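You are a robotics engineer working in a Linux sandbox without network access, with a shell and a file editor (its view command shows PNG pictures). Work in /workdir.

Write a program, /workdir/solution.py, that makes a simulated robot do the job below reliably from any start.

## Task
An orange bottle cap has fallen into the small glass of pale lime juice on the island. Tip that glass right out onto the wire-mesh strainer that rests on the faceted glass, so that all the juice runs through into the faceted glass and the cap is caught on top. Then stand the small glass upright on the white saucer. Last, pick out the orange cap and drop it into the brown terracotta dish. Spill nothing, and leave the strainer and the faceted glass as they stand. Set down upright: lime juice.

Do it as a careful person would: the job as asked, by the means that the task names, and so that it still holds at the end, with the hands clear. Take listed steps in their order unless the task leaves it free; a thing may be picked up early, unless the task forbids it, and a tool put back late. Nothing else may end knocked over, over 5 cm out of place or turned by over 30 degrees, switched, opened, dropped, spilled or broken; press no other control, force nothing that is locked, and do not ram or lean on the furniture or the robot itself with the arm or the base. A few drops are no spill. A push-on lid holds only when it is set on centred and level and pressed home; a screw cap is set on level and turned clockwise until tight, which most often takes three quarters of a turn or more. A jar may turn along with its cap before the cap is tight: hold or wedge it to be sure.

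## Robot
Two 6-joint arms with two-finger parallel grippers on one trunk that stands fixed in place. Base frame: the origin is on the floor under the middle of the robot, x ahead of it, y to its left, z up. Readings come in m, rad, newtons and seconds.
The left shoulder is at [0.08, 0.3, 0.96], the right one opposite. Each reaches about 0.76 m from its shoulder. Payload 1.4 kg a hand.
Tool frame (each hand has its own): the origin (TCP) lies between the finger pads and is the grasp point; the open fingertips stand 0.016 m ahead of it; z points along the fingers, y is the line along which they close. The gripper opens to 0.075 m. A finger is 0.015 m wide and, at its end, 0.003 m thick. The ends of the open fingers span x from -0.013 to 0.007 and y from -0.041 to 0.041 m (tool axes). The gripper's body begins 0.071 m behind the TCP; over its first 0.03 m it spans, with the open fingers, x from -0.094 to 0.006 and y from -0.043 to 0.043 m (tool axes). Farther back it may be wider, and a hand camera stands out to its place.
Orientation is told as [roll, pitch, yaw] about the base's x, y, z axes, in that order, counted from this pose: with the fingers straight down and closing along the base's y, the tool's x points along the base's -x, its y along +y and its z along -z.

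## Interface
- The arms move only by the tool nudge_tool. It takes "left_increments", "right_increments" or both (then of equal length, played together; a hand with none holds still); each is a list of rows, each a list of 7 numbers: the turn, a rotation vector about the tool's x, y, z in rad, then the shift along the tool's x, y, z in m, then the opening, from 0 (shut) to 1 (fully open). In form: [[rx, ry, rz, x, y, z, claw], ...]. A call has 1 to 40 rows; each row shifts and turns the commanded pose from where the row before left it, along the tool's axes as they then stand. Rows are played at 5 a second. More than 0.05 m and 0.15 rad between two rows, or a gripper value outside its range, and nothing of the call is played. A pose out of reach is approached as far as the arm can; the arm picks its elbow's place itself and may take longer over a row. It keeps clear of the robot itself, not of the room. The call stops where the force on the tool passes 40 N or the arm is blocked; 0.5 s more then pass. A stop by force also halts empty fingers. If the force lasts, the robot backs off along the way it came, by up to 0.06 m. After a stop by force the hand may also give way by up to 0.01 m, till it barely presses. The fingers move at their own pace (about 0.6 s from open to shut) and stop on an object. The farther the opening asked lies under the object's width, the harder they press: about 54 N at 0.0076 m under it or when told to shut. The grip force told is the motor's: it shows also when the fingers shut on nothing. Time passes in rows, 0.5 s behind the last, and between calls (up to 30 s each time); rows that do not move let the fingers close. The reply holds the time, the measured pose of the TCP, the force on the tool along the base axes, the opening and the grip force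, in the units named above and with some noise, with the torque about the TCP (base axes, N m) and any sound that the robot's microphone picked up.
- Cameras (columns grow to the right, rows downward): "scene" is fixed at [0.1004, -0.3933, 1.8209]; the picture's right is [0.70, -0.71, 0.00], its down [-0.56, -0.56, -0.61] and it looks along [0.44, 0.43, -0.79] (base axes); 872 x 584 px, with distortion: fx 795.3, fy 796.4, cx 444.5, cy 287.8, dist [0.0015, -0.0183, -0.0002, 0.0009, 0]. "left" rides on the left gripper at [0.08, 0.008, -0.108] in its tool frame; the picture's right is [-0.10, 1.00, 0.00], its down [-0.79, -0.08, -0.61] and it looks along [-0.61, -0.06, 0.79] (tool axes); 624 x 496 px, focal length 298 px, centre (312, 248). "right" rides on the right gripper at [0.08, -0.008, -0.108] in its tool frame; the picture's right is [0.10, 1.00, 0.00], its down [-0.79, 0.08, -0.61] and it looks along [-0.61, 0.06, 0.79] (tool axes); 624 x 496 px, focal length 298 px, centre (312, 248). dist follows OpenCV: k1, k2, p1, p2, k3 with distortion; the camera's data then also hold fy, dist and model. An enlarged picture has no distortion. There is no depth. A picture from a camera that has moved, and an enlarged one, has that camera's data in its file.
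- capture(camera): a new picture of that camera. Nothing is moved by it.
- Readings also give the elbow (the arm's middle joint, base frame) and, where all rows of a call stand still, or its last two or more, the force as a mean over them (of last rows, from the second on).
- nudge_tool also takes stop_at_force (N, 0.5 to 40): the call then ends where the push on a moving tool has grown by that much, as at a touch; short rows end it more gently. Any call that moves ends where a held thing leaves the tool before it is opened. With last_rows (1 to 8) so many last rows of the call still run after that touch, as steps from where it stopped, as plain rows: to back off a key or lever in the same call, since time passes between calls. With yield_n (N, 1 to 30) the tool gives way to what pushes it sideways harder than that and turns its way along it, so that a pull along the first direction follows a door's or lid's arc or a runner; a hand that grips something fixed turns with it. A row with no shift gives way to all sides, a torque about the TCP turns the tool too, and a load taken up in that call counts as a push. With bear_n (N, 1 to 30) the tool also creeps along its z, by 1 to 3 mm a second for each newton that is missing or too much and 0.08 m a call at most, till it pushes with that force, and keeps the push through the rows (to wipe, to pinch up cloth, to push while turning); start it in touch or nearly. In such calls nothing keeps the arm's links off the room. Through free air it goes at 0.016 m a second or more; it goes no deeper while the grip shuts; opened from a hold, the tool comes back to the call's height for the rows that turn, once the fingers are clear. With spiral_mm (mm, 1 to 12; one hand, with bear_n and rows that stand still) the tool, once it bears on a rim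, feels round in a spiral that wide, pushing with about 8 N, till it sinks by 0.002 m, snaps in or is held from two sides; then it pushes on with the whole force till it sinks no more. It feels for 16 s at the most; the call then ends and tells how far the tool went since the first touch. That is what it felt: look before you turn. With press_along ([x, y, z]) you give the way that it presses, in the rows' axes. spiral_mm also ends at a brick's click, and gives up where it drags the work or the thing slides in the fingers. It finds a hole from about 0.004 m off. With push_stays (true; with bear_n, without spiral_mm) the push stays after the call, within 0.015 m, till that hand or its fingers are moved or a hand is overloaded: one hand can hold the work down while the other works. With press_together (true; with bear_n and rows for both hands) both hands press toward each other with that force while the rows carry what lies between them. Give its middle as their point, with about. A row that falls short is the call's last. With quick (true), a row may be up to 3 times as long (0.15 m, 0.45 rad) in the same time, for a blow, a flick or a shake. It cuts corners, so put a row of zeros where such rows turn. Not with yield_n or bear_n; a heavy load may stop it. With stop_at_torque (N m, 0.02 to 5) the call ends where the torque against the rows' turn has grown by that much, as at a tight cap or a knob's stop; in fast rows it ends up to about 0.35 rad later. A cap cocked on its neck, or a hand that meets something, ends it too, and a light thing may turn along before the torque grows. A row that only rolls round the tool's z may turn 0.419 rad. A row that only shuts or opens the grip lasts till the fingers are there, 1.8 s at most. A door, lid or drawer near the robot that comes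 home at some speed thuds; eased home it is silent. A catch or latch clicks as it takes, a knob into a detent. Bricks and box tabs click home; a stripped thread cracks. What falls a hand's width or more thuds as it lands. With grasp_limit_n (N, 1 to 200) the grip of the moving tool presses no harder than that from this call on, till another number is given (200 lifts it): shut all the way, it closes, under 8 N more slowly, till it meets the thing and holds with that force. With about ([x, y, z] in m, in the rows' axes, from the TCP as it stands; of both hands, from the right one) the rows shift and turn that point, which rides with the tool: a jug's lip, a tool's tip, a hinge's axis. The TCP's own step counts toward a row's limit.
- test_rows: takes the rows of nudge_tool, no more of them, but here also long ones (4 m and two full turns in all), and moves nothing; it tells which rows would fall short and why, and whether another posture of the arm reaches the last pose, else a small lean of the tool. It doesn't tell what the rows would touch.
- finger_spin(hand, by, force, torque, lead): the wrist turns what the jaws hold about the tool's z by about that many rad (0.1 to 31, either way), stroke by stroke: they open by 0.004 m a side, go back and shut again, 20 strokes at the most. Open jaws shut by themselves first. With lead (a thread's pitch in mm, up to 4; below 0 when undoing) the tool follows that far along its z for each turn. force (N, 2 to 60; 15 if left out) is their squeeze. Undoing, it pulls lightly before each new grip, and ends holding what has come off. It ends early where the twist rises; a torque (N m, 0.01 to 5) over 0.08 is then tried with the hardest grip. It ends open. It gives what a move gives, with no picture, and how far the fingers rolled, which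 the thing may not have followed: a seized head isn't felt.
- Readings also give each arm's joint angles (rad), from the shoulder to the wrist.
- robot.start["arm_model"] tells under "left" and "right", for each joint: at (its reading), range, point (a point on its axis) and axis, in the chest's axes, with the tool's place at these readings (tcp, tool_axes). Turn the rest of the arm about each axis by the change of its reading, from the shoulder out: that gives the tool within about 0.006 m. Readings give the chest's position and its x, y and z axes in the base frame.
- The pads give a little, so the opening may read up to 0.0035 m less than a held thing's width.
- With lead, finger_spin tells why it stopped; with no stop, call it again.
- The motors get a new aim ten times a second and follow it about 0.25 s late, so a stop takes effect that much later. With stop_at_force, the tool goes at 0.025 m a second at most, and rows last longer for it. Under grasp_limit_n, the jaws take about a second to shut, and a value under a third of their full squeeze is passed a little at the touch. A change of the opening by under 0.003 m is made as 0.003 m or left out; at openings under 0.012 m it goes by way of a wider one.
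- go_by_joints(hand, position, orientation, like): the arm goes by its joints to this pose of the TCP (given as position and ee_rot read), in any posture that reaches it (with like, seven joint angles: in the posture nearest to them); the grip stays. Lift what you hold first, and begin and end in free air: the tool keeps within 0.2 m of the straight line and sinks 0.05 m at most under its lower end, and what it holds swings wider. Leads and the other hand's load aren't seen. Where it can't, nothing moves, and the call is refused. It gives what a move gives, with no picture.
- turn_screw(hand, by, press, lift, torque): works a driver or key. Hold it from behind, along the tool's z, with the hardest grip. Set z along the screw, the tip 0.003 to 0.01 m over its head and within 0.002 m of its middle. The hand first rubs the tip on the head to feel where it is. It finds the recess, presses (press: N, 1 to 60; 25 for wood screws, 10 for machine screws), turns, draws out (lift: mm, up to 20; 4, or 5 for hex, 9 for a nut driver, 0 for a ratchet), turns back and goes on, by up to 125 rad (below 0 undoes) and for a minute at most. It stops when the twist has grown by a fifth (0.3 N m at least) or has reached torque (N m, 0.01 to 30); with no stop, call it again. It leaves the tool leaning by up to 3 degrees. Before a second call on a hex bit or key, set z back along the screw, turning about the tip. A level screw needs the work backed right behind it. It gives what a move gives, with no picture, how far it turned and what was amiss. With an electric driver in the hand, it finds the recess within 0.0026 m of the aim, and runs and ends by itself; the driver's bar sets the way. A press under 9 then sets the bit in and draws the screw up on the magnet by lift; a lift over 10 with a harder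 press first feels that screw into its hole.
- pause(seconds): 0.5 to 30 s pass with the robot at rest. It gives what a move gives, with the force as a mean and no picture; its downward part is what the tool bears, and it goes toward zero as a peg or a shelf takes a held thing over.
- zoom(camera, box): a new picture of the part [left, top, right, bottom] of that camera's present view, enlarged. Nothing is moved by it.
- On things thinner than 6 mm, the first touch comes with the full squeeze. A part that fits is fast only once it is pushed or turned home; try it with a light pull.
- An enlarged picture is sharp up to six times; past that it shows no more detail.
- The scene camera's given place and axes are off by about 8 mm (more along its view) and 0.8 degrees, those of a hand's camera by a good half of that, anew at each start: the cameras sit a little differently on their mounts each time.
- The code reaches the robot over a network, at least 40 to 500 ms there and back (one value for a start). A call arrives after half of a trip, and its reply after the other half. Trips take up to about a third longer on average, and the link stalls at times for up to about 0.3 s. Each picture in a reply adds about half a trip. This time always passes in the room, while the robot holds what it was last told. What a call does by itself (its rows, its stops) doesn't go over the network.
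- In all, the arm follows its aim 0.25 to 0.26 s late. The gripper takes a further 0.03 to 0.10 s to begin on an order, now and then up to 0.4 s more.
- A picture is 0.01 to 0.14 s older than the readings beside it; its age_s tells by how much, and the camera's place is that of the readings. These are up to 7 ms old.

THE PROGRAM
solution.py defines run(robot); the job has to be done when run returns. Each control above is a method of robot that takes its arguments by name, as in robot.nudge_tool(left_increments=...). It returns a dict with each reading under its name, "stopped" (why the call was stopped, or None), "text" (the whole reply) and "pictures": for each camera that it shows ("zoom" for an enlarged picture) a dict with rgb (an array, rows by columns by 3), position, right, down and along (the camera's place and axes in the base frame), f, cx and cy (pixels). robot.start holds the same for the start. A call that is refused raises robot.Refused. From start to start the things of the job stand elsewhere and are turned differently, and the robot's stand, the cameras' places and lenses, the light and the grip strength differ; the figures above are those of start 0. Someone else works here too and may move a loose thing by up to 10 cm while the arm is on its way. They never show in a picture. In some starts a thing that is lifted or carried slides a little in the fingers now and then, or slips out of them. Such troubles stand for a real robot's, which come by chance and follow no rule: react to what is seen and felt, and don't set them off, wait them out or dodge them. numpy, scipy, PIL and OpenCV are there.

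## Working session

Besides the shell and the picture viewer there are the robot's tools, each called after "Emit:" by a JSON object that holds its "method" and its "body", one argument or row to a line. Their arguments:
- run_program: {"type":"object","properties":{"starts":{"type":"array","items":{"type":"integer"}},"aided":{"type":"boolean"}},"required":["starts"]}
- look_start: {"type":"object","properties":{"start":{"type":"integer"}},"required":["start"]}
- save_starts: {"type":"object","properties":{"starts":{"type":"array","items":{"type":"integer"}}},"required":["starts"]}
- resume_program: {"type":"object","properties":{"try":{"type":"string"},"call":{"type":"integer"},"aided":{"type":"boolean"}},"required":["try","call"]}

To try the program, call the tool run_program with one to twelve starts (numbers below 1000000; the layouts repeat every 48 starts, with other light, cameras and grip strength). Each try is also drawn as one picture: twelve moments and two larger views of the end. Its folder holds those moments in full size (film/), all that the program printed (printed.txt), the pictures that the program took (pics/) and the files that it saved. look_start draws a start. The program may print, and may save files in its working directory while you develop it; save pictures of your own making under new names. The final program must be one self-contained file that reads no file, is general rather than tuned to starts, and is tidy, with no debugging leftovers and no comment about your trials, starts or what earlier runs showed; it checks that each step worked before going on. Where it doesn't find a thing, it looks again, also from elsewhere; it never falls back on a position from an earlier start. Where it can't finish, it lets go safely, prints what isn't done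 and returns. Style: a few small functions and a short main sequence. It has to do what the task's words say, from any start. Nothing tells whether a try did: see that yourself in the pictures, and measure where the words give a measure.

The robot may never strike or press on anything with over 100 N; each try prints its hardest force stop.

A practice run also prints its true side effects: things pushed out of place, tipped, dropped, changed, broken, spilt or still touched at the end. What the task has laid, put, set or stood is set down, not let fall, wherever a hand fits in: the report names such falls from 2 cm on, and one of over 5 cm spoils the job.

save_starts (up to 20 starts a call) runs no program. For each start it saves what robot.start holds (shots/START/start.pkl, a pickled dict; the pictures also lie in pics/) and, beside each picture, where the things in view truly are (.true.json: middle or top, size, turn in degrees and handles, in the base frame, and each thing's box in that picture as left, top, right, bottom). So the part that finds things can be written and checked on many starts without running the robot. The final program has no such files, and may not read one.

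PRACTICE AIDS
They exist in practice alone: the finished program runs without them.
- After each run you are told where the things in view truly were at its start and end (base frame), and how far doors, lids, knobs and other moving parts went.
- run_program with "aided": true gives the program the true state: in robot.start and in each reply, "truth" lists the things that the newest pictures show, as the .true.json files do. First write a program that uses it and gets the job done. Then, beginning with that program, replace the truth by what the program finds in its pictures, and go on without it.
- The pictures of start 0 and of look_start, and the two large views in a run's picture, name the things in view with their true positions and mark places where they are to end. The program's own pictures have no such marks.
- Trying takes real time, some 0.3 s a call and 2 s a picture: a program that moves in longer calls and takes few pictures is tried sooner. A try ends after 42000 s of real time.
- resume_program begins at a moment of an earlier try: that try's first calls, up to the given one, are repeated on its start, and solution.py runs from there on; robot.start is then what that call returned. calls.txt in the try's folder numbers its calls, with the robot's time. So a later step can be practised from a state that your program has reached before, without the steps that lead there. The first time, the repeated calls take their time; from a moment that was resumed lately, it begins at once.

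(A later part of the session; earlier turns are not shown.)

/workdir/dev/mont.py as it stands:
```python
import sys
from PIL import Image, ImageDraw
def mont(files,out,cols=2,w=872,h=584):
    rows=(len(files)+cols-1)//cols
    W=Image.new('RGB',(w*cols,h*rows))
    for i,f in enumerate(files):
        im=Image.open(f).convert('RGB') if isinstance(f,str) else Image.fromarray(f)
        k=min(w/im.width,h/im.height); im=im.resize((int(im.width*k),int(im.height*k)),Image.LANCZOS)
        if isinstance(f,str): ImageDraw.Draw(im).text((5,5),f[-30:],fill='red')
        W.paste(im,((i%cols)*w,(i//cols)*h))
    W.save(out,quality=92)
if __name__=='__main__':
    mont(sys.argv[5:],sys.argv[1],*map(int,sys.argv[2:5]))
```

Emit:
{"method": "run_program", "body": {
  "starts": [0,3,9,14,23,40,44,45],
  "aided": true
}}

```text
start 0: the program ran to its end; ended at 100 s after 73 calls; force stops 0; side effects: none; picture: runs/007_start0/film.png
truly, at the start (base frame, m): lime juice glass middle [0.51, -0.292, 0.959], turned -95.0 degrees; faceted glass middle [0.495, -0.098, 0.968], turned 80.0 degrees; salt saucer top [0.676, -0.229, 0.929], turned -148.0 degrees; bottle cap middle [0.51, -0.292, 0.941], turned -95.0 degrees; terracotta dish middle [0.557, 0.186, 0.943], turned 131.0 degrees; tea strainer middle [0.45, -0.114, 1.014], turned 20.0 degrees; saucer middle [0.676, -0.229, 0.933], turned -148.0 degrees; top left island unit drawer middle [0.748, 0.47, 0.786], slid to 0.0 (shut 0.0, open 0.475); right middle island unit door middle [0.485, -0.233, 0.515], turned to 0.0 degrees (shut 0.0, open 108.0)
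truly, at the end (base frame, m): lime juice glass middle [0.51, -0.292, 0.959], turned -95.0 degrees; faceted glass middle [0.495, -0.098, 0.968], turned 80.0 degrees; salt saucer top [0.676, -0.229, 0.929], turned -148.0 degrees; bottle cap middle [0.51, -0.292, 0.941], turned -95.0 degrees; terracotta dish middle [0.557, 0.186, 0.943], turned 131.0 degrees; tea strainer middle [0.45, -0.114, 1.014], turned 20.0 degrees; saucer middle [0.676, -0.229, 0.933], turned -148.0 degrees; shaker cap middle [0.919, -0.297, 1.009], turned -95.0 degrees; shaker strainer top middle [0.919, -0.296, 0.96], turned -95.0 degrees; martini glass middle [0.908, -0.471, 1.006], turned 65.0 degrees
truly, parts that move: top left island unit drawer slides from 0 (shut) to 475 (open) mm: 0 at the start, 0 to 0 on the way, 0 at the end; right middle island unit door turns from 0 (shut) to 108 (open) degrees: 0 at the start, 0 to 0 on the way, 0 at the end

start 3: the program ran to its end; ended at 70 s after 41 calls; force stops 0; side effects: none; picture: runs/007_start3/film.png
truly, at the start (base frame, m): lime juice glass middle [0.49, -0.249, 0.959], turned -85.0 degrees; faceted glass middle [0.493, -0.134, 0.968], turned -33.0 degrees; salt saucer top [0.664, -0.144, 0.93], turned 175.0 degrees; terracotta dish middle [0.559, 0.127, 0.943], turned 146.0 degrees; tea strainer middle [0.496, -0.086, 1.015], turned -93.0 degrees; saucer middle [0.664, -0.144, 0.933], turned 175.0 degrees; right middle island unit door middle [0.454, -0.196, 0.516], turned to 0.0 degrees (shut 0.0, open 108.0); top left island unit drawer middle [0.59, 0.543, 0.786], slid to 0.0 (shut 0.0, open 0.475)
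truly, at the end (base frame, m): lime juice glass middle [0.49, -0.249, 0.959], turned -85.0 degrees; faceted glass middle [0.493, -0.134, 0.968], turned -33.0 degrees; salt saucer top [0.664, -0.144, 0.93], turned 175.0 degrees; terracotta dish middle [0.559, 0.127, 0.943], turned 146.0 degrees; tea strainer middle [0.496, -0.086, 1.015], turned -93.0 degrees; saucer middle [0.664, -0.144, 0.933], turned 175.0 degrees; shaker cap middle [0.893, -0.182, 1.009], turned -85.0 degrees; martini glass middle [0.913, -0.355, 1.006], turned 75.0 degrees; shaker strainer top middle [0.893, -0.181, 0.961], turned -85.0 degrees; lime half middle [0.859, -0.573, 0.954], turned -85.0 degrees
truly, parts that move: right middle island unit door turns from 0 (shut) to 108 (open) degrees: 0 at the start, 0 to 0 on the way, 0 at the end; top left island unit drawer slides from 0 (shut) to 475 (open) mm: 0 at the start, 0 to 0 on the way, 0 at the end

start 9: the program ran to its end; ended at 71 s after 41 calls; force stops 0; side effects: none; picture: runs/007_start9/film.png
truly, at the start (base frame, m): lime juice glass middle [0.532, -0.257, 0.957], turned -90.0 degrees; faceted glass middle [0.564, -0.164, 0.966], turned -82.0 degrees; salt saucer top [0.702, -0.33, 0.927], turned 92.0 degrees; bottle cap middle [0.532, -0.257, 0.938], turned -90.0 degrees; terracotta dish middle [0.633, 0.253, 0.94], turned 30.0 degrees; tea strainer middle [0.603, -0.134, 1.012], turned -143.0 degrees; saucer middle [0.702, -0.33, 0.931], turned 92.0 degrees; right middle island unit door middle [0.5, -0.201, 0.513], turned to 0.0 degrees (shut 0.0, open 108.0)
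truly, at the end (base frame, m): lime juice glass middle [0.532, -0.257, 0.957], turned -90.0 degrees; faceted glass middle [0.564, -0.164, 0.966], turned -82.0 degrees; salt saucer top [0.702, -0.33, 0.927], turned 92.0 degrees; bottle cap middle [0.532, -0.257, 0.938], turned -90.0 degrees; terracotta dish middle [0.633, 0.253, 0.94], turned 30.0 degrees; tea strainer middle [0.603, -0.134, 1.012], turned -143.0 degrees; saucer middle [0.702, -0.33, 0.931], turned 92.0 degrees; shaker cap middle [0.939, -0.222, 1.006], turned -90.0 degrees; martini glass middle [0.945, -0.396, 1.003], turned 70.0 degrees; shaker strainer top middle [0.939, -0.222, 0.958], turned -90.0 degrees
truly, parts that move: right middle island unit door turns from 0 (shut) to 108 (open) degrees: 0 at the start, 0 to 0 on the way, 0 at the end

start 14: the program ran to its end; ended at 126 s after 73 calls; force stops 0; side effects: none; picture: runs/007_start14/film.png
truly, at the start (base frame, m): lime juice glass middle [0.483, -0.259, 0.95], turned -88.0 degrees; faceted glass middle [0.459, -0.004, 0.959], turned -135.0 degrees; salt saucer top [0.627, -0.319, 0.92], turned 171.0 degrees; terracotta dish middle [0.609, 0.098, 0.934], turned 135.0 degrees; saucer middle [0.627, -0.319, 0.924], turned 171.0 degrees; tea strainer middle [0.506, -0.017, 1.005], turned 165.0 degrees; top left island unit drawer middle [0.619, 0.527, 0.777], slid to 0.0 (shut 0.0, open 0.475); right middle island unit door middle [0.449, -0.205, 0.506], turned to 0.0 degrees (shut 0.0, open 108.0)
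truly, at the end (base frame, m): lime juice glass middle [0.483, -0.259, 0.95], turned -88.0 degrees; faceted glass middle [0.459, -0.004, 0.959], turned -135.0 degrees; salt saucer top [0.627, -0.319, 0.92], turned 171.0 degrees; terracotta dish middle [0.609, 0.098, 0.934], turned 135.0 degrees; saucer middle [0.627, -0.319, 0.924], turned 171.0 degrees; tea strainer middle [0.506, -0.017, 1.005], turned 165.0 degrees; shaker cap middle [0.888, -0.211, 1.0], turned -88.0 degrees; martini glass middle [0.9, -0.384, 0.997], turned 72.0 degrees; shaker strainer top middle [0.888, -0.21, 0.951], turned -88.0 degrees
truly, parts that move: top left island unit drawer slides from 0 (shut) to 475 (open) mm: 0 at the start, 0 to 0 on the way, 0 at the end; right middle island unit door turns from 0 (shut) to 108 (open) degrees: 0 at the start, 0 to 0 on the way, 0 at the end

start 23: the program ran to its end; ended at 71 s after 41 calls; force stops 0; side effects: none; picture: runs/007_start23/film.png
truly, at the start (base frame, m): lime juice glass middle [0.415, -0.145, 0.949], turned -91.0 degrees; faceted glass middle [0.393, 0.166, 0.958], turned -4.0 degrees; salt saucer top [0.598, -0.099, 0.919], turned -18.0 degrees; bottle cap middle [0.415, -0.145, 0.931], turned -91.0 degrees; terracotta dish middle [0.514, 0.162, 0.933], turned 92.0 degrees; tea strainer middle [0.372, 0.209, 1.004], turned -64.0 degrees; right island unit drawer middle [0.574, -0.529, 0.776], slid to 0.0 (shut 0.0, open 0.475)
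truly, at the end (base frame, m): lime juice glass middle [0.415, -0.145, 0.949], turned -91.0 degrees; faceted glass middle [0.393, 0.166, 0.958], turned -4.0 degrees; terracotta dish middle [0.514, 0.162, 0.933], turned 92.0 degrees; saucer middle [0.598, -0.099, 0.923], turned -18.0 degrees; martini glass middle [0.824, -0.296, 0.996], turned 69.0 degrees; lime half middle [0.747, -0.508, 0.943], turned -91.0 degrees; shaker cap middle [0.823, -0.122, 0.999], turned -91.0 degrees; tea strainer middle [0.372, 0.209, 1.004], turned -64.0 degrees; shaker strainer top middle [0.823, -0.121, 0.95], turned -91.0 degrees; lime half middle [0.731, -0.564, 0.943], turned -11.0 degrees; lime half middle [0.8, -0.569, 0.943], turned -51.0 degrees; martini glass middle [0.94, -0.294, 0.996], turned -111.0 degrees; right island unit drawer middle [0.574, -0.529, 0.776], slid to 0.0 (shut 0.0, open 0.475); cutting board middle [0.874, -0.476, 0.921], turned -90.0 degrees
truly, parts that move: right island unit drawer slides from 0 (shut) to 475 (open) mm: 0 at the start, 0 to 0 on the way, 0 at the end

start 40: the program ran to its end; ended at 105 s after 73 calls; force stops 0; side effects: none; picture: runs/007_start40/film.png
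truly, at the start (base frame, m): lime juice glass middle [0.535, -0.131, 0.952], turned -94.0 degrees; faceted glass middle [0.576, 0.08, 0.961], turned -161.0 degrees; salt saucer top [0.663, -0.207, 0.922], turned 171.0 degrees; terracotta dish middle [0.523, 0.245, 0.935], turned 151.0 degrees; saucer middle [0.663, -0.207, 0.926], turned 171.0 degrees; tea strainer middle [0.612, 0.048, 1.007], turned 138.0 degrees; right island unit drawer middle [0.675, -0.522, 0.779], slid to 0.0 (shut 0.0, open 0.475); left middle island unit door middle [0.528, 0.214, 0.508], turned to 0.0 degrees (shut 0.0, open 108.0)
truly, at the end (base frame, m): lime juice glass middle [0.535, -0.131, 0.952], turned -94.0 degrees; faceted glass middle [0.576, 0.08, 0.961], turned -161.0 degrees; salt saucer top [0.663, -0.207, 0.922], turned 171.0 degrees; terracotta dish middle [0.523, 0.245, 0.935], turned 151.0 degrees; saucer middle [0.663, -0.207, 0.926], turned 171.0 degrees; tea strainer middle [0.612, 0.048, 1.007], turned 138.0 degrees; lime half middle [0.849, -0.509, 0.946], turned -94.0 degrees; martini glass middle [0.936, -0.302, 0.998], turned 66.0 degrees; right island unit drawer middle [0.675, -0.522, 0.779], slid to 0.0 (shut 0.0, open 0.475); lime half middle [0.83, -0.565, 0.946], turned -14.0 degrees; shaker cap middle [0.943, -0.128, 1.001], turned -94.0 degrees
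truly, parts that move: right island unit drawer slides from 0 (shut) to 475 (open) mm: 0 at the start, 0 to 0 on the way, 0 at the end; left middle island unit door turns from 0 (shut) to 108 (open) degrees: 0 at the start, 0 to 0 on the way, 0 at the end

start 44: the program ran to its end; ended at 74 s after 39 calls; force stops 0; side effects: none; picture: runs/007_start44/film.png
truly, at the start (base frame, m): lime juice glass middle [0.44, -0.337, 0.953], turned -128.0 degrees; faceted glass middle [0.588, -0.159, 0.962], turned -164.0 degrees; salt saucer top [0.493, -0.538, 0.923], turned -100.0 degrees; bottle cap middle [0.439, -0.337, 0.935], turned -128.0 degrees; terracotta dish middle [0.749, 0.053, 0.937], turned 40.0 degrees; saucer middle [0.493, -0.538, 0.927], turned -100.0 degrees; right island unit drawer middle [0.336, -0.739, 0.78], slid to 0.0 (shut 0.0, open 0.475); lime half middle [0.487, -0.826, 0.948], turned -128.0 degrees
truly, at the end (base frame, m): lime juice glass middle [0.44, -0.337, 0.953], turned -128.0 degrees; faceted glass middle [0.588, -0.159, 0.962], turned -164.0 degrees; salt saucer top [0.493, -0.538, 0.923], turned -100.0 degrees; bottle cap middle [0.439, -0.337, 0.935], turned -128.0 degrees; terracotta dish middle [0.749, 0.053, 0.937], turned 40.0 degrees; tea strainer middle [0.623, -0.193, 1.009], turned 136.0 degrees; saucer middle [0.493, -0.538, 0.927], turned -100.0 degrees; shaker cap middle [0.78, -0.563, 1.003], turned -128.0 degrees; shaker strainer top middle [0.78, -0.563, 0.954], turned -128.0 degrees; martini glass middle [0.676, -0.703, 1.0], turned 32.0 degrees
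truly, parts that move: right island unit drawer slides from 0 (shut) to 475 (open) mm: 0 at the start, 0 to 0 on the way, 0 at the end
no pick0 [-0.7156  1.135   0.2402  0.5621  0.      0.    ]

start 45: the program ran to its end; ended at 99 s after 73 calls; force stops 0; side effects: none; picture: runs/007_start45/film.png
truly, at the start (base frame, m): lime juice glass middle [0.446, -0.213, 0.952], turned -87.0 degrees; faceted glass middle [0.48, -0.033, 0.961], turned -29.0 degrees; salt saucer top [0.63, -0.259, 0.922], turned 170.0 degrees; terracotta dish middle [0.53, 0.253, 0.935], turned 22.0 degrees; tea strainer middle [0.48, 0.016, 1.007], turned -89.0 degrees; saucer middle [0.63, -0.259, 0.926], turned 170.0 degrees; right middle island unit door middle [0.412, -0.159, 0.508], turned to 0.0 degrees (shut 0.0, open 108.0); top left island unit drawer middle [0.571, 0.575, 0.778], slid to 0.0 (shut 0.0, open 0.475)
truly, at the end (base frame, m): lime juice glass middle [0.446, -0.213, 0.952], turned -87.0 degrees; faceted glass middle [0.48, -0.033, 0.961], turned -29.0 degrees; salt saucer top [0.63, -0.259, 0.922], turned 170.0 degrees; terracotta dish middle [0.53, 0.253, 0.935], turned 22.0 degrees; saucer middle [0.63, -0.259, 0.926], turned 170.0 degrees; tea strainer middle [0.48, 0.016, 1.007], turned -89.0 degrees; martini glass middle [0.865, -0.332, 0.998], turned 73.0 degrees; shaker cap middle [0.851, -0.159, 1.001], turned -87.0 degrees; shaker strainer top middle [0.851, -0.158, 0.953], turned -87.0 degrees; lime half middle [0.804, -0.549, 0.946], turned -87.0 degrees; lime half middle [0.792, -0.607, 0.946], turned -7.0 degrees
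truly, parts that move: right middle island unit door turns from 0 (shut) to 108 (open) degrees: 0 at the start, 0 to 0 on the way, 0 at the end; top left island unit drawer slides from 0 (shut) to 475 (open) mm: 0 at the start, 0 to 0 on the way, 0 at the end
```

```bash
cd /workdir/dev; cat > p2.py <<'E'
from lib1 import *
from mont import mont
for s in (0,14):
    M=pickle.load(open(f'../runs/007_start{s}/log.pkl','rb'))['moves']
    for m in (M[-33:] if s==0 else M[2:-33]+M[-33::4]): print(m[0][0],((m[1]-m[2])*1000).round().astype(int), m[4], m[1].round(1) if s else '')
    print()
ims=[]
for s in (3,40):
    L=pickle.load(open(f'../runs/007_start{s}/log.pkl','rb'))['log']
    ims+=[l['pic']['rgb'] for l in L if l['side']=='right' and l['tag'] in('v1','v2','v3','pick8','pick0','pre7')]
mont(ims,'a.jpg',3,624,496)
E
python3 p2.py
```

```text
r [ -3   9 -16  -2  -1  -5] [-6.1, -0.4, -3.8] 
r [  2  10 -10   7   2   0] [-8.7, 0.8, -6.5] 
r [ 4  7 -7 14 10  1] [-2.4, -0.6, -0.7] 
r [ 6 11 -5 14  9  6] [3.0, -1.0, 2.2] 
r [ 6  6 -1  3  7  7] [-4.0, -0.4, -4.1] 
r [3 5 1 4 4 7] [-4.9, -1.0, -2.5] 
r [ 4 10  3  9  4  4] [2.8, -1.1, 2.3] 
r [4 6 5 2 9 7] [-2.4, -0.2, -1.0] 
r [ 1 10 -2  6  5  3] [-3.7, -1.2, -3.4] 
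r [-1  5 -6 -2 -1 -3] [-2.3, 0.1, -2.0] 
r [-1  0 -2 -6 -3 -6] [-3.8, 1.0, -2.8] 
r [-3 -2 -8 -2 -2 -8] [-3.3, 1.0, -3.0] 
r [-5 -7 -8 -7 -7 -7] [0.7, 0.5, -0.8] 
r [ -2 -10  -5  -8  -3  -7] [-0.1, 1.3, -2.2] 
r [ -3 -10  -8   0  -2  -5] [4.1, 0.9, 2.1] 
r [ -5 -12   1 -10  -8  -4] [-0.2, 0.5, -2.3] 
r [ -3 -15   0 -10  -6  -6] [-2.2, 1.0, -2.9] 
r [ -3 -14   0  -9  -6  -9] [-0.6, 0.4, -1.5] 
r [ -5 -14   4  -9  -8  -8] [5.9, 0.1, 2.6] 
r [ -4 -15   2  -9  -4  -8] [4.1, 0.3, 2.4] 
r [ -6 -14  -2 -15  -6  -7] [-0.7, 0.8, -2.9] 
r [ -5 -16  -2 -12  -4  -5] [-0.2, 0.4, -3.0] 
r [ -5 -15   0 -11  -4  -5] [-1.0, 0.0, -3.4] 
r [ -6 -11  -3  -3  -1  -4] [1.0, -0.8, -1.4] 
r [ -9 -13  -3  -8 -12 -12] [-2.3, 0.5, -4.3] 
r [-3 -7  0  3  1 -3] [4.3, 0.2, 2.5] 
r [-1 -2  1  7  4 -2] [3.8, -0.6, 2.7] 
r [-2  0  5  7 -2  2] [-2.0, -0.3, -1.6] 
r [ 4  4  3 -1  9  5] [-4.9, 0.0, -4.3] 
r [4 5 8 0 5 7] [-5.6, -1.4, -5.0] 
r [5 6 9 0 7 7] [-5.1, -0.5, -3.1] 
r [ 7  6 11  1 11  6] [-0.2, -0.8, 2.3] 
r [ 4  6 10  6  9  2] [1.7, 0.1, 2.5] 

l [ -1   9 -17   1  -1   1] [-4.6, 1.7, -5.3] [-0.2 -0.1  1.3  1.2  0.   0. ]
l [-6  2  5 -8 -3  7] [-2.9, 1.5, -2.9] [-0.4 -0.1  1.4  1.   0.   1.6]
l [  2   9 -12  -2   2  -8] [-2.9, 0.6, -4.8] [-0.3  0.   1.2  1.   0.1  0.1]
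l [-2 -8  4  5 -9 -5] [2.7, -1.1, 2.5] [-0.2 -0.1  1.4  1.  -0.1 -1.7]
l [-7 -9 -2  2 -3  6] [0.6, -0.7, -1.1] [-0.2 -0.2  1.4  1.1  0.   0. ]
l [ -9  36 -60  32  -7  -8] [-1.1, 1.3, -1.1] [-0.7  0.6  0.6  1.4 -0.   0. ]
l [ -6  22 -32   3  -5  -5] [-3.6, 3.5, -2.4] [-0.7  0.7  0.6  1.3  0.   0. ]
l [ -1  -9  20 -14   0   1] [1.7, -1.0, 3.4] [-0.1 -0.3  1.4  1.1  0.1  0.1]
l [ 8 -8 12  3  1  1] [3.0, 0.9, 3.4] [ 1.  -0.4  1.6  1.2  0.   0. ]
r [ 12   3   5 -14  12   6] [-2.0, -2.0, -3.2] [ 0.2 -0.1  1.3  1.2 -0.  -0. ]
r [-2  4  7 -8 -5  1] [0.1, 0.9, 2.0] [ 0.1  0.   1.4  1.  -0.2  1.3]
r [  4   8 -10  -4   5  -7] [-2.5, -0.8, -3.0] [ 0.3  0.   1.2  1.  -0.1 -0.1]
r [ 7  4  5  6 10 -4] [0.3, -1.5, 0.8] [ 0.5  0.   1.3  1.   0.3 -1.3]
r [-1 -3 -1  9 -5  5] [-1.6, 0.7, -3.2] [ 0.2 -0.2  1.4  1.1 -0.  -0. ]
r [  1  15 -15   9   3   2] [-4.1, -3.6, -4.2] [ 0.6  0.5  0.7  1.4 -0.  -0. ]
r [  1   7   0 -13   2   0] [-4.9, -4.4, -2.7] [ 0.6  0.7  0.7  1.2 -0.  -0. ]
r [ 3 -7  8 -6  0 -2] [2.6, 1.9, 5.5] [ 0.1 -0.3  1.4  1.1 -0.1 -0.1]
r [4 6 3 3 7 8] [-0.3, -0.9, 2.4] [ 0.1 -0.1  1.7  0.9  0.1  0.1]
r [-6 10  1  0 -3 -4] [-1.0, 0.0, 1.3] [ 0.1 -0.   1.8  0.7  0.1  0.1]
r [ -1  -3  17 -23   2  -2] [-0.1, 0.1, -0.1] [ 0.   0.2  1.3  0.7 -0.  -0. ]
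r [ 3 11 -4  8  5 10] [-1.6, -0.2, -0.2] [0.  0.2 1.3 0.7 0.  0. ]
r [ 4 11  1  7  8  9] [-3.1, -0.2, -1.8] [0.  0.3 1.3 0.7 0.1 0.1]
r [ -1  -4  -7 -11  -3  -7] [-3.4, 0.7, -2.7] [0.  0.2 1.3 0.7 0.  0. ]
r [ -4 -10 -12  -5  -9  -8] [-0.8, 0.9, -1.8] [0.  0.2 1.3 0.7 0.  0. ]
r [ -2  -7 -11   3  -4  -7] [7.1, 0.2, 4.0] [-0.   0.2  1.3  0.6 -0.  -0. ]
r [ -1  -9 -13  -3  -5  -6] [0.9, 1.0, -3.5] [-0.   0.2  1.3  0.6 -0.1 -0.1]
r [ 6  6 -4  7 10  7] [2.8, -0.2, 2.8] [-0.   0.2  1.3  0.6 -0.  -0. ]
r [ 3 11 -1 13  8  7] [1.3, -1.0, 3.0] [0.  0.2 1.3 0.7 0.  0. ]
```

View /workdir/dev/a.jpg

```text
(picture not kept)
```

```bash
cd /workdir; ls; ls dev runs; cat dev/lib1.py
```

```text
dev
pics
runs
shots
solution.py
start0
dev:
a.jpg
e1.py
e2.py
e3.py
e4.py
feas.py
fit1.py
fit2.py
isl.py
kin.py
kin0.py
lib0.py
lib1.py
m0.jpg
m1.jpg
m2.jpg
m3.jpg
mont.py
p1.py
p2.py
rect.py
table.py

runs:
004_start7
005_start11
006_start10
006_start11
006_start18
006_start31
007_start0
007_start14
007_start23
007_start3
007_start40
007_start44
007_start45
007_start9
import numpy as np, pickle, cv2
from scipy.spatial.transform import Rotation
np.set_printoptions(precision=4, suppress=True, linewidth=160)
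X,Y,Z=np.eye(3)
UPPER, FORE, BEND, LINK, HAND, CRANK = 0.264, 0.2522, 0.2402, 0.0738, 0.1667, 0.044
BASE={'left':np.array([0.06,0.3,0.96]),'right':np.array([0.06,-0.3,0.96])}
LOW=np.array([-1.4,-1.3,0.45,-1.42,-1.35,-2.0]); HIGH=np.array([1.4,1.9,2.95,1.42,1.35,2.0])
def turn(axis,angle=1.0):
    v=np.multiply.outer(angle,axis)
    return Rotation.from_rotvec(v.reshape(-1,3)).as_matrix().reshape(v.shape+(3,))
def aim(pitch,yaw,roll=0.): return turn(Z,np.radians(yaw))@turn(Y,np.radians(90+pitch))@turn(Z,np.radians(roll))
def forward(q):
    q=np.moveaxis(q,-1,0); plane=turn(Z,q[0])
    elbow=0.02*plane[...,0]+UPPER*(plane@turn(Y,q[1]))[...,2]
    wrist=elbow+FORE*(plane@turn(Y,q[1]+q[2]-BEND))[...,2]
    link=plane@turn(Y,q[1]+q[2]+q[3]); R=link@turn(X,q[4])@turn(Z,q[5])
    return wrist+LINK*link[...,2]+R@[CRANK,0,HAND],R,elbow,wrist,link
def inverse(p,R):
    k=p-R@[CRANK,0,HAND]; q0=np.arctan2(k[...,1],k[...,0]); L=turn(Z,-q0)@R
    a=np.arctan2(-L[...,2,2],L[...,0,2])+np.pi/2; W=turn(Y,-a)@L
    u=np.hypot(k[...,0],k[...,1])-0.02-LINK*np.sin(a); v=k[...,2]-LINK*np.cos(a)
    e=np.arccos(np.clip((u*u+v*v-UPPER**2-FORE**2)/(2*UPPER*FORE),-1,1))
    q1=np.arctan2(u,v)-np.arctan2(FORE*np.sin(e),UPPER+FORE*np.cos(e))
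    return np.stack([q0,q1,e+BEND,a-q1-e-BEND,np.arctan2(-W[...,1,2],W[...,2,2]),np.arctan2(-W[...,0,1],W[...,0,0])],-1)
def inside(q): return ((q>LOW)&(q<HIGH)).all(-1)
def read_q(r,side): return inverse(r[side+'_position']-BASE[side],Rotation.from_euler('xyz',r[side+'_ee_rot']).as_matrix()@np.diag([-1.,1,-1]))
class Arm:
    def __init__(s,robot,side):
        s.robot,s.side=robot,side; s.q=read_q(robot.start,side); s.cmd=s.q.copy(); s.claw=1.0; s.slack=np.zeros(6)
    def ik(s,p,R): return inverse(np.array(p)-BASE[s.side],R)
    def play(s,qs,step=0.035,rot=0.12,hold=0,**kw):
        path=[s.cmd]
        for q in qs:
            p,R=forward(np.linspace(path[-1],q,21))[:2]
            n=int(20*max(np.linalg.norm(np.diff(p,axis=0),axis=1).max()/step,Rotation.from_matrix(R[:-1].swapaxes(1,2)@R[1:]).magnitude().max()/rot))+1
            path+=list(np.linspace(path[-1],q,n+1)[1:])
        path=np.array(path+[path[-1]]*hold); p,R=forward(path)[:2]
        rows=np.c_[Rotation.from_matrix(R[:-1].swapaxes(1,2)@R[1:]).as_rotvec(),np.einsum('nij,ni->nj',R[:-1],np.diff(p,axis=0)),np.full(len(p)-1,s.claw)]
        for i in range(0,len(rows),40):
            r=s.robot.nudge_tool(**{s.side+'_increments':rows[i:i+40].tolist()},**kw)
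            extra=[l for l in r['text'].split('\n') if not l.startswith(('left','right','chest','t:'))]
            if r['stopped'] or extra: print('STOP',r['stopped'],extra)
        q=read_q(r,s.side); s.slack=np.clip(s.slack+(q-s.q)/0.002,-1,1); s.q=q; s.cmd=path[-1]; s.last=r; s.w=r[s.side+'_width']
        MOVES.append((s.side,s.cmd,s.q,r['t'],r[s.side+'_force']))
        return r
MOVES=[];LOG=[]
def project(c,P):
    P=np.asarray(P,float)-c['position']
    x=P@c['right']/(P@c['along']); y=P@c['down']/(P@c['along'])
    if 'dist' in c:
        k1,k2,p1,p2,k3=c['dist']; r2=x*x+y*y; k=1+k1*r2+k2*r2**2+k3*r2**3
        x,y=x*k+2*p1*x*y+p2*(r2+2*x*x), y*k+p1*(r2+2*y*y)+2*p2*x*y
    return np.stack([c['cx']+c['f']*x, c['cy']+c.get('fy',c['f'])*y],-1)
def zoom_at(robot, P, half, cam='scene', c=None):
    c=c or robot.start['pictures']['scene']
    u,v=project(c,P); h=half*c['f']/((np.asarray(P)-c['position'])@c['along'])
    H,W=c['rgb'].shape[:2]; w=h*W/H
    return robot.zoom(camera=cam, box=[int(max(0,u-w)),int(max(0,v-h)),int(min(W,u+w)),int(min(H,v+h))])
TR={}
def truth(r):
    TR.update({x['name']:x for x in r.get('truth') or []}); return TR
def dump(): pickle.dump(dict(log=LOG,moves=MOVES),open('log.pkl','wb'))
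```

```bash
cd /workdir; cat dev/e4.py; echo ------; cat dev/e3.py; echo -----; cat dev/feas.py; echo -----; cat dev/kin.py; echo ----; cat dev/mont.py
```

```text
def run(robot):
    T=truth(robot.start)
    A={s:Arm(robot,s) for s in BASE}
    def keep(tag,r,a=None):
        truth(r); LOG.append(dict(tag=tag,pic=list(r['pictures'].values())[0],truth=dict(TR),side=a and a.side,q=a and a.q,slack=a and a.slack,w=a and a.w))
    def snap(tag,a,p,R):
        q=a.ik(p,R)
        if not inside(q): print('no',tag,q); return
        a.play([q],hold=1); keep(tag,robot.capture(camera=a.side),a); return True
    park={s:np.array([k,-0.35,1.6,1.25,0,0]) for s,k in(('left',1.),('right',-1.))}
    for s,a in A.items(): a.play([np.r_[a.q[0],park[s][1:]],park[s]])
    keep('scene',robot.capture(camera='scene'))
    z0=T['faceted glass']['foot_top_z'][0]
    at=lambda n:np.r_[T[n].get('centre',T[n].get('top'))[:2],z0]
    for n,h,z in [('faceted glass',0.14,0.08),('lime juice glass',0.09,0.04),('salt saucer',0.11,0.01),('terracotta dish',0.09,0.02)]:
        keep(n,zoom_at(robot,at(n)+z*Z,h))
    F=at('faceted glass')
    for s,k in(('left',-1),('right',1)):
        a=A[s]
        snap('v1',a,[0.38,-0.22*k,1.14],aim(52,15*k,0))
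        snap('v2',a,[0.45,-0.18*k,1.16],aim(45,25*k,90))
        snap('v2b',a,[0.45,-0.18*k,1.17],aim(38,25*k,0))
        snap('v3',a,[0.45,-0.18*k,1.16],aim(45,5*k,-90))
        az=np.degrees(np.arctan2(F[1]+0.3*k,F[0]-0.06))
        for pitch in range(65,20,-2):
            R=aim(pitch,az)
            if inside(a.ik(F+0.135*Z,R)) and inside(a.ik(F+0.11*Z-0.08*R[:,2],R)): break
        a.play([a.ik([0.38,-0.22*k,1.17],aim(42,15*k,0))])
        snap('pick8',a,F+0.11*Z-0.08*R[:,2],R); snap('pick0',a,F+0.135*Z,R)
        a.play([a.ik([0.36,-0.26*k,1.17],aim(42,15*k,0))])
        if s=='left': a.play([park[s]])
    for d in (0.12,0.07):
        R=aim(50,0); snap('pre%d'%(d*100),a,at('lime juice glass')+0.06*Z-d*R[:,2],R)
    q=a.ik([0.55,-0.3,1.12],aim(35,0)); a.play([a.ik([0.4,-0.3,1.12],aim(45,0)),q])
    if robot.start['pictures']['scene']['f']>780:
        for d in list(range(1,9))+list(range(7,-9,-1))+list(range(-7,1)): a.play([q+d*0.004*np.array([1,1,1,2,2,2])])
    dump()
------
def settle(a,P,R,n=2,**kw):
    for i in range(n):
        r=a.go(a.cp+0.8*(P-a.p), rv(0.8*logr(R@a.R.T))@a.cR,**kw)
    return r
def okp(p,R):
    q,sl=ik('right',p,R)[:2]
    return sl>0.006 and abs(q[3])<1.38 and abs(q[4])<1.3 and abs(q[5])<1.98 and q[2]<2.9
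def run(robot):
    T=truth(robot.start); keep('start',robot.start)
    G=np.array(T['lime juice glass']['centre']); z0=T['lime juice glass']['foot_top_z'][0]; F=np.array(T['faceted glass']['centre'])
    gl=lambda r: np.array(truth(r)['lime juice glass']['centre'])
    a=Arm(robot,'right')
    a.path([([0.28,-0.3,0.95],aim(85,0)),([0.33,-0.3,1.1],aim(60,0))])
    g=np.array([G[0]+0.005,G[1],z0+0.048])
    Rg=R=aim(33,0)
    a.go(g-0.1*R[:,2],R); G=gl(a.last); g[:2]=G[:2]+[0.005,0]
    a.go(g,R,step=0.015); settle(a,g,R,1)
    a.claw=0; r=keep('grasp',a.go(a.cp,hold=3)); Rg=a.R.copy(); gp=a.p.copy(); G=gl(r)
    r=keep('pose',a.path([(g+[0,0,0.15],R)],step=0.01,turn=0.05))
    keep('hand',robot.capture(camera='right'))
    ax=Rg.T@[0,0,1]; cen=Rg.T@(G-gp)
    az=np.degrees(np.arctan2(F[1]+0.3,F[0]-0.06))
    def pose(roll,h):
        R=aim(30,az+45,roll); A=R@ax; dn=np.array([0,0,-1.])+A*A[2]; dn/=np.linalg.norm(dn)
        hz=np.array([A[0],A[1],0]); hz/=np.linalg.norm(hz)
        L=np.array([F[0],F[1],z0+0.093+h])-0.006*hz
        c=L-dn*0.027-A*0.036
        return c-R@cen,R,c
    off=np.zeros(3)
    for roll,h in [(20,0.1),(45,0.07),(55,0.05),(65,0.04),(75,0.035),(85,0.03),(95,0.025),(105,0.02),(115,0.02),(125,0.02),(135,0.02),(145,0.02),(155,0.02),(165,0.02)]:
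        p,R,c=pose(roll,h)
        if not okp(p+off,R): print('no',roll); continue
        r=keep('pose',a.path([(p+off,R)],step=0.01,turn=0.04))
        e=c-gl(r); off+=0.7*e
        t=truth(r); print(roll,t['lime juice glass']['tilt'],(e*1000).round(),t.get('bottle cap',{}).get('centre'),r['stopped'])
    keep('hand',robot.capture(camera='right'))
    a.go(a.cp+[-0.06,-0.05,0.05]); 
    a.path([(a.cp,aim(30,az+45,80)),([0.42,-0.25,1.17],aim(30,0,0))])
    keep('zoom',zoom_at(robot,F,0.1)); keep('hand',robot.capture(camera='right'))
    rng=np.random.default_rng(1); n=0
    while n<45:
        p=np.array([rng.uniform(0.36,0.66),rng.uniform(-0.36,0.05),rng.uniform(1.15,1.25)]); R=aim(rng.uniform(0,65),rng.uniform(-40,70),rng.uniform(-130,130))
        w=logr(a.cR.T@R)
        if np.linalg.norm(w)>1.6 or not all(okp(a.cp+(p-a.cp)*u,a.cR@rv(w*u)) for u in np.linspace(0,1,12)): continue
        r=keep('pose',a.go(p,R,step=0.04,turn=0.13)); n+=1
        if a.w<0.03: print('lost'); break
    dump()
-----
from kin import *
import sys
def seg(a,b,n): return np.linspace(a,b,n)
def hand_pts(w):
    P=[]
    prof=[(0.014,-0.006,0.003),(0.0,-0.018,0.006),(-0.012,-0.03,0.009),(-0.024,-0.042,0.013),(-0.035,-0.053,0.018),(-0.046,-0.073,0.023),(-0.05,-0.094,0.025),(-0.068,-0.094,0.026)]
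    for z,x,t in prof:
        for xx in np.linspace(x,0.006,max(2,int((0.006-x)/0.012)+1)):
            for sg in(-1,1):
                P.append([xx,sg*(w/2+t),z,0]); P.append([xx,sg*w/2,z,0])
    for xx in np.linspace(-0.094,0.006,6):
        for y in np.linspace(-0.043,0.043,5): P.append([xx,y,-0.085,0])
    for z in np.linspace(-0.1,-0.18,5): P.append([-0.044,0,z,0.031])
    P.append([-0.094,0,-0.107,0])
    for x in np.linspace(0,0.07,6): P.append([x,0,-0.12,0.007])
    P.append([0.087,-0.008,-0.118,0.016])
    return np.array(P)
def glass_pts():
    a=np.linspace(0,2*np.pi,16,endpoint=False)
    return np.concatenate([np.c_[r*np.cos(a),r*np.sin(a),0*a+h,0*a] for r,h in[(0.028,0.072),(0.03,0.03)]])
def cyl(P,c,r,top):
    dr=np.hypot(P[...,0]-c[0],P[...,1]-c[1])-r; dz=P[...,2]-top
    return np.where((dr>0)&(dz>0),np.hypot(dr,dz),np.maximum(dr,dz))
def clear(P,rad,F,D,z0,hd):
    d=np.minimum(cyl(P,F,0.044,z0+0.094),cyl(P,D,0.047,z0+0.04)-0.01)
    d=np.minimum(d,P[...,2]-z0-0.015)
    u=np.array([np.cos(hd),np.sin(hd),0]); Q=P-[F[0],F[1],z0+0.09]
    s=np.clip(Q@u,0,0.135)
    d=np.minimum(d,np.linalg.norm(Q-s[...,None]*u,axis=-1)-0.01)
    return (d-rad).min(-1)
def best(s,thg,T,hg):
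    L=layout(s); F=L['faceted glass']['centre']; z0=L['faceted glass']['foot_top_z'][0]; D=L['terracotta dish']['centre']
    hd=np.radians(L['tea strainer']['yaw']+180) if 'tea strainer' in L else 0.5
    al,ps=[x.ravel() for x in np.meshgrid(np.radians(np.arange(-180,180,6)),np.radians(np.arange(-120,121,6)))]
    G=rz(al)@ry(np.radians(T))@rz(-ps)
    Rg=ry(np.radians(90+thg)); R=G@Rg
    lip=np.c_[0.027*np.cos(ps),0.027*np.sin(ps),0*ps+0.072]
    H=hand_pts(0.058); 
    for h in np.arange(0.012,0.12,0.006):
        Lw=np.array([F[0],F[1],z0+0.093+h])-0.012*np.c_[np.cos(al),np.sin(al),0*al]
        p=Lw+np.einsum('nij,nj->ni',G,np.array([-0.003,0,hg])-lip)
        q,sl,w5,w4,el,x0=ik('right',p,R)
        ok=(sl>0.008)&(abs(q[:,3])<1.42)&(abs(q[:,4])<1.35)&(abs(q[:,5])<2.02)
        i=np.where(ok)[0]
        if not len(i): continue
        P=np.einsum('nij,kj->nki',R[i],H[:,:3])+p[i,None]
        A=np.stack([w5-0.04*x0,w5-0.075*x0,w4,(w4+w5)/2,0.8*w4+0.2*el,0.6*w4+0.4*el],1)[i]
        c=np.minimum(clear(P,H[:,3],F,D,z0,hd),clear(A,0.042,F,D,z0,hd))
        if c.max()>0.01:
            k=i[c.argmax()]; return 'h%3d al%4d ps%4d q5%5.1f q6%5.1f'%(h*1000,np.degrees(al[k]),np.degrees(ps[k]),q[k,4],q[k,5])
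    return '-'*35
if __name__=='__main__':
  for s in range(48):
    F=layout(s)['faceted glass']['centre']
    print('%2d %.2f %.2f'%(s,np.hypot(F[0]-0.06,F[1]+0.3),np.hypot(F[0]-0.06,F[1]-0.3)),' | '.join(best(s,*a) for a in[(0,115,0.035),(0,130,0.035),(30,115,0.045),(30,130,0.045)]))
-----
import numpy as np, json
from scipy.spatial.transform import Rotation as Rot
UP, FORE, BEND, LINK, HAND, OFF = 0.264, 0.2522, 0.2402, 0.0738, 0.1667, 0.044
def rz(a): return Rot.from_rotvec(np.multiply.outer(a,[0,0,1.])).as_matrix()
def ry(a): return Rot.from_rotvec(np.multiply.outer(a,[0,1.,0])).as_matrix()
def ik(side,p,R):
    "batched. returns q(6), slack (m of stretch left), w5, w4, elbow, x0"
    base=np.array([0.06,0.3 if side=='left' else -0.3,0.96])
    z=R[...,2]; w5=p-HAND*z-OFF*R[...,0]
    d=w5-base; q1=np.arctan2(d[...,1],d[...,0])
    r=np.stack([np.cos(q1),np.sin(q1),0*q1],-1); t=np.stack([-np.sin(q1),np.cos(q1),0*q1],-1); Z=np.array([0,0,1.])
    q5=np.arcsin(np.clip(-(z*t).sum(-1),-1,1))
    a=np.arctan2((z*r).sum(-1),z[...,2]); a=np.where(a<-1,a+2*np.pi,a)
    link=np.sin(a)[...,None]*r+np.cos(a)[...,None]*Z
    x0=np.cos(a)[...,None]*r-np.sin(a)[...,None]*Z
    q6=np.arctan2(-(x0*R[...,1]).sum(-1),(x0*R[...,0]).sum(-1))
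    w4=w5-LINK*link; sh=base+0.02*r
    u=((w4-sh)*r).sum(-1); v=(w4-sh)[...,2]; D=np.hypot(u,v)
    e=np.arccos(np.clip((D*D-UP*UP-FORE*FORE)/(2*UP*FORE),-1,1))
    q2=np.arctan2(u,v)-np.arctan2(FORE*np.sin(e),UP+FORE*np.cos(e))
    q3=e+BEND; q4=a-q2-q3
    el=sh+UP*(np.sin(q2)[...,None]*r+np.cos(q2)[...,None]*Z)
    return np.stack([q1,q2,q3,q4,q5,q6],-1),UP+FORE-D,w5,w4,el,x0
def layout(s):
    T={}
    for cam in ['scene','left','right']:
        for th in json.load(open(f'/workdir/shots/{s}/pics/000_{cam}.true.json'))['things']: T.setdefault(th['name'],th)
    return T
if __name__=='__main__':
    import pickle,sys
    from lib0 import *
    for t,r in pickle.load(open('/workdir/runs/004_start7/log.pkl','rb')):
        if t in('pose','start'):
            for side in ['right']+(['left'] if t=='start' else []):
                q=ik(side,np.array(r[side+'_position']),ori(r[side+'_ee_rot']))[0]
                print(q-np.array(r[side+'_joint angles'])[[0,1,3,4,5,6]]+[0,0,0,0,np.pi/2,0])
----
import sys
from PIL import Image, ImageDraw
def mont(files,out,cols=2,w=872,h=584):
    rows=(len(files)+cols-1)//cols
    W=Image.new('RGB',(w*cols,h*rows))
    for i,f in enumerate(files):
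        im=Image.open(f).convert('RGB') if isinstance(f,str) else Image.fromarray(f)
        k=min(w/im.width,h/im.height); im=im.resize((int(im.width*k),int(im.height*k)),Image.LANCZOS)
        if isinstance(f,str): ImageDraw.Draw(im).text((5,5),f[-30:],fill='red')
        W.paste(im,((i%cols)*w,(i//cols)*h))
    W.save(out,quality=92)
if __name__=='__main__':
    mont(sys.argv[5:],sys.argv[1],*map(int,sys.argv[2:5]))
```

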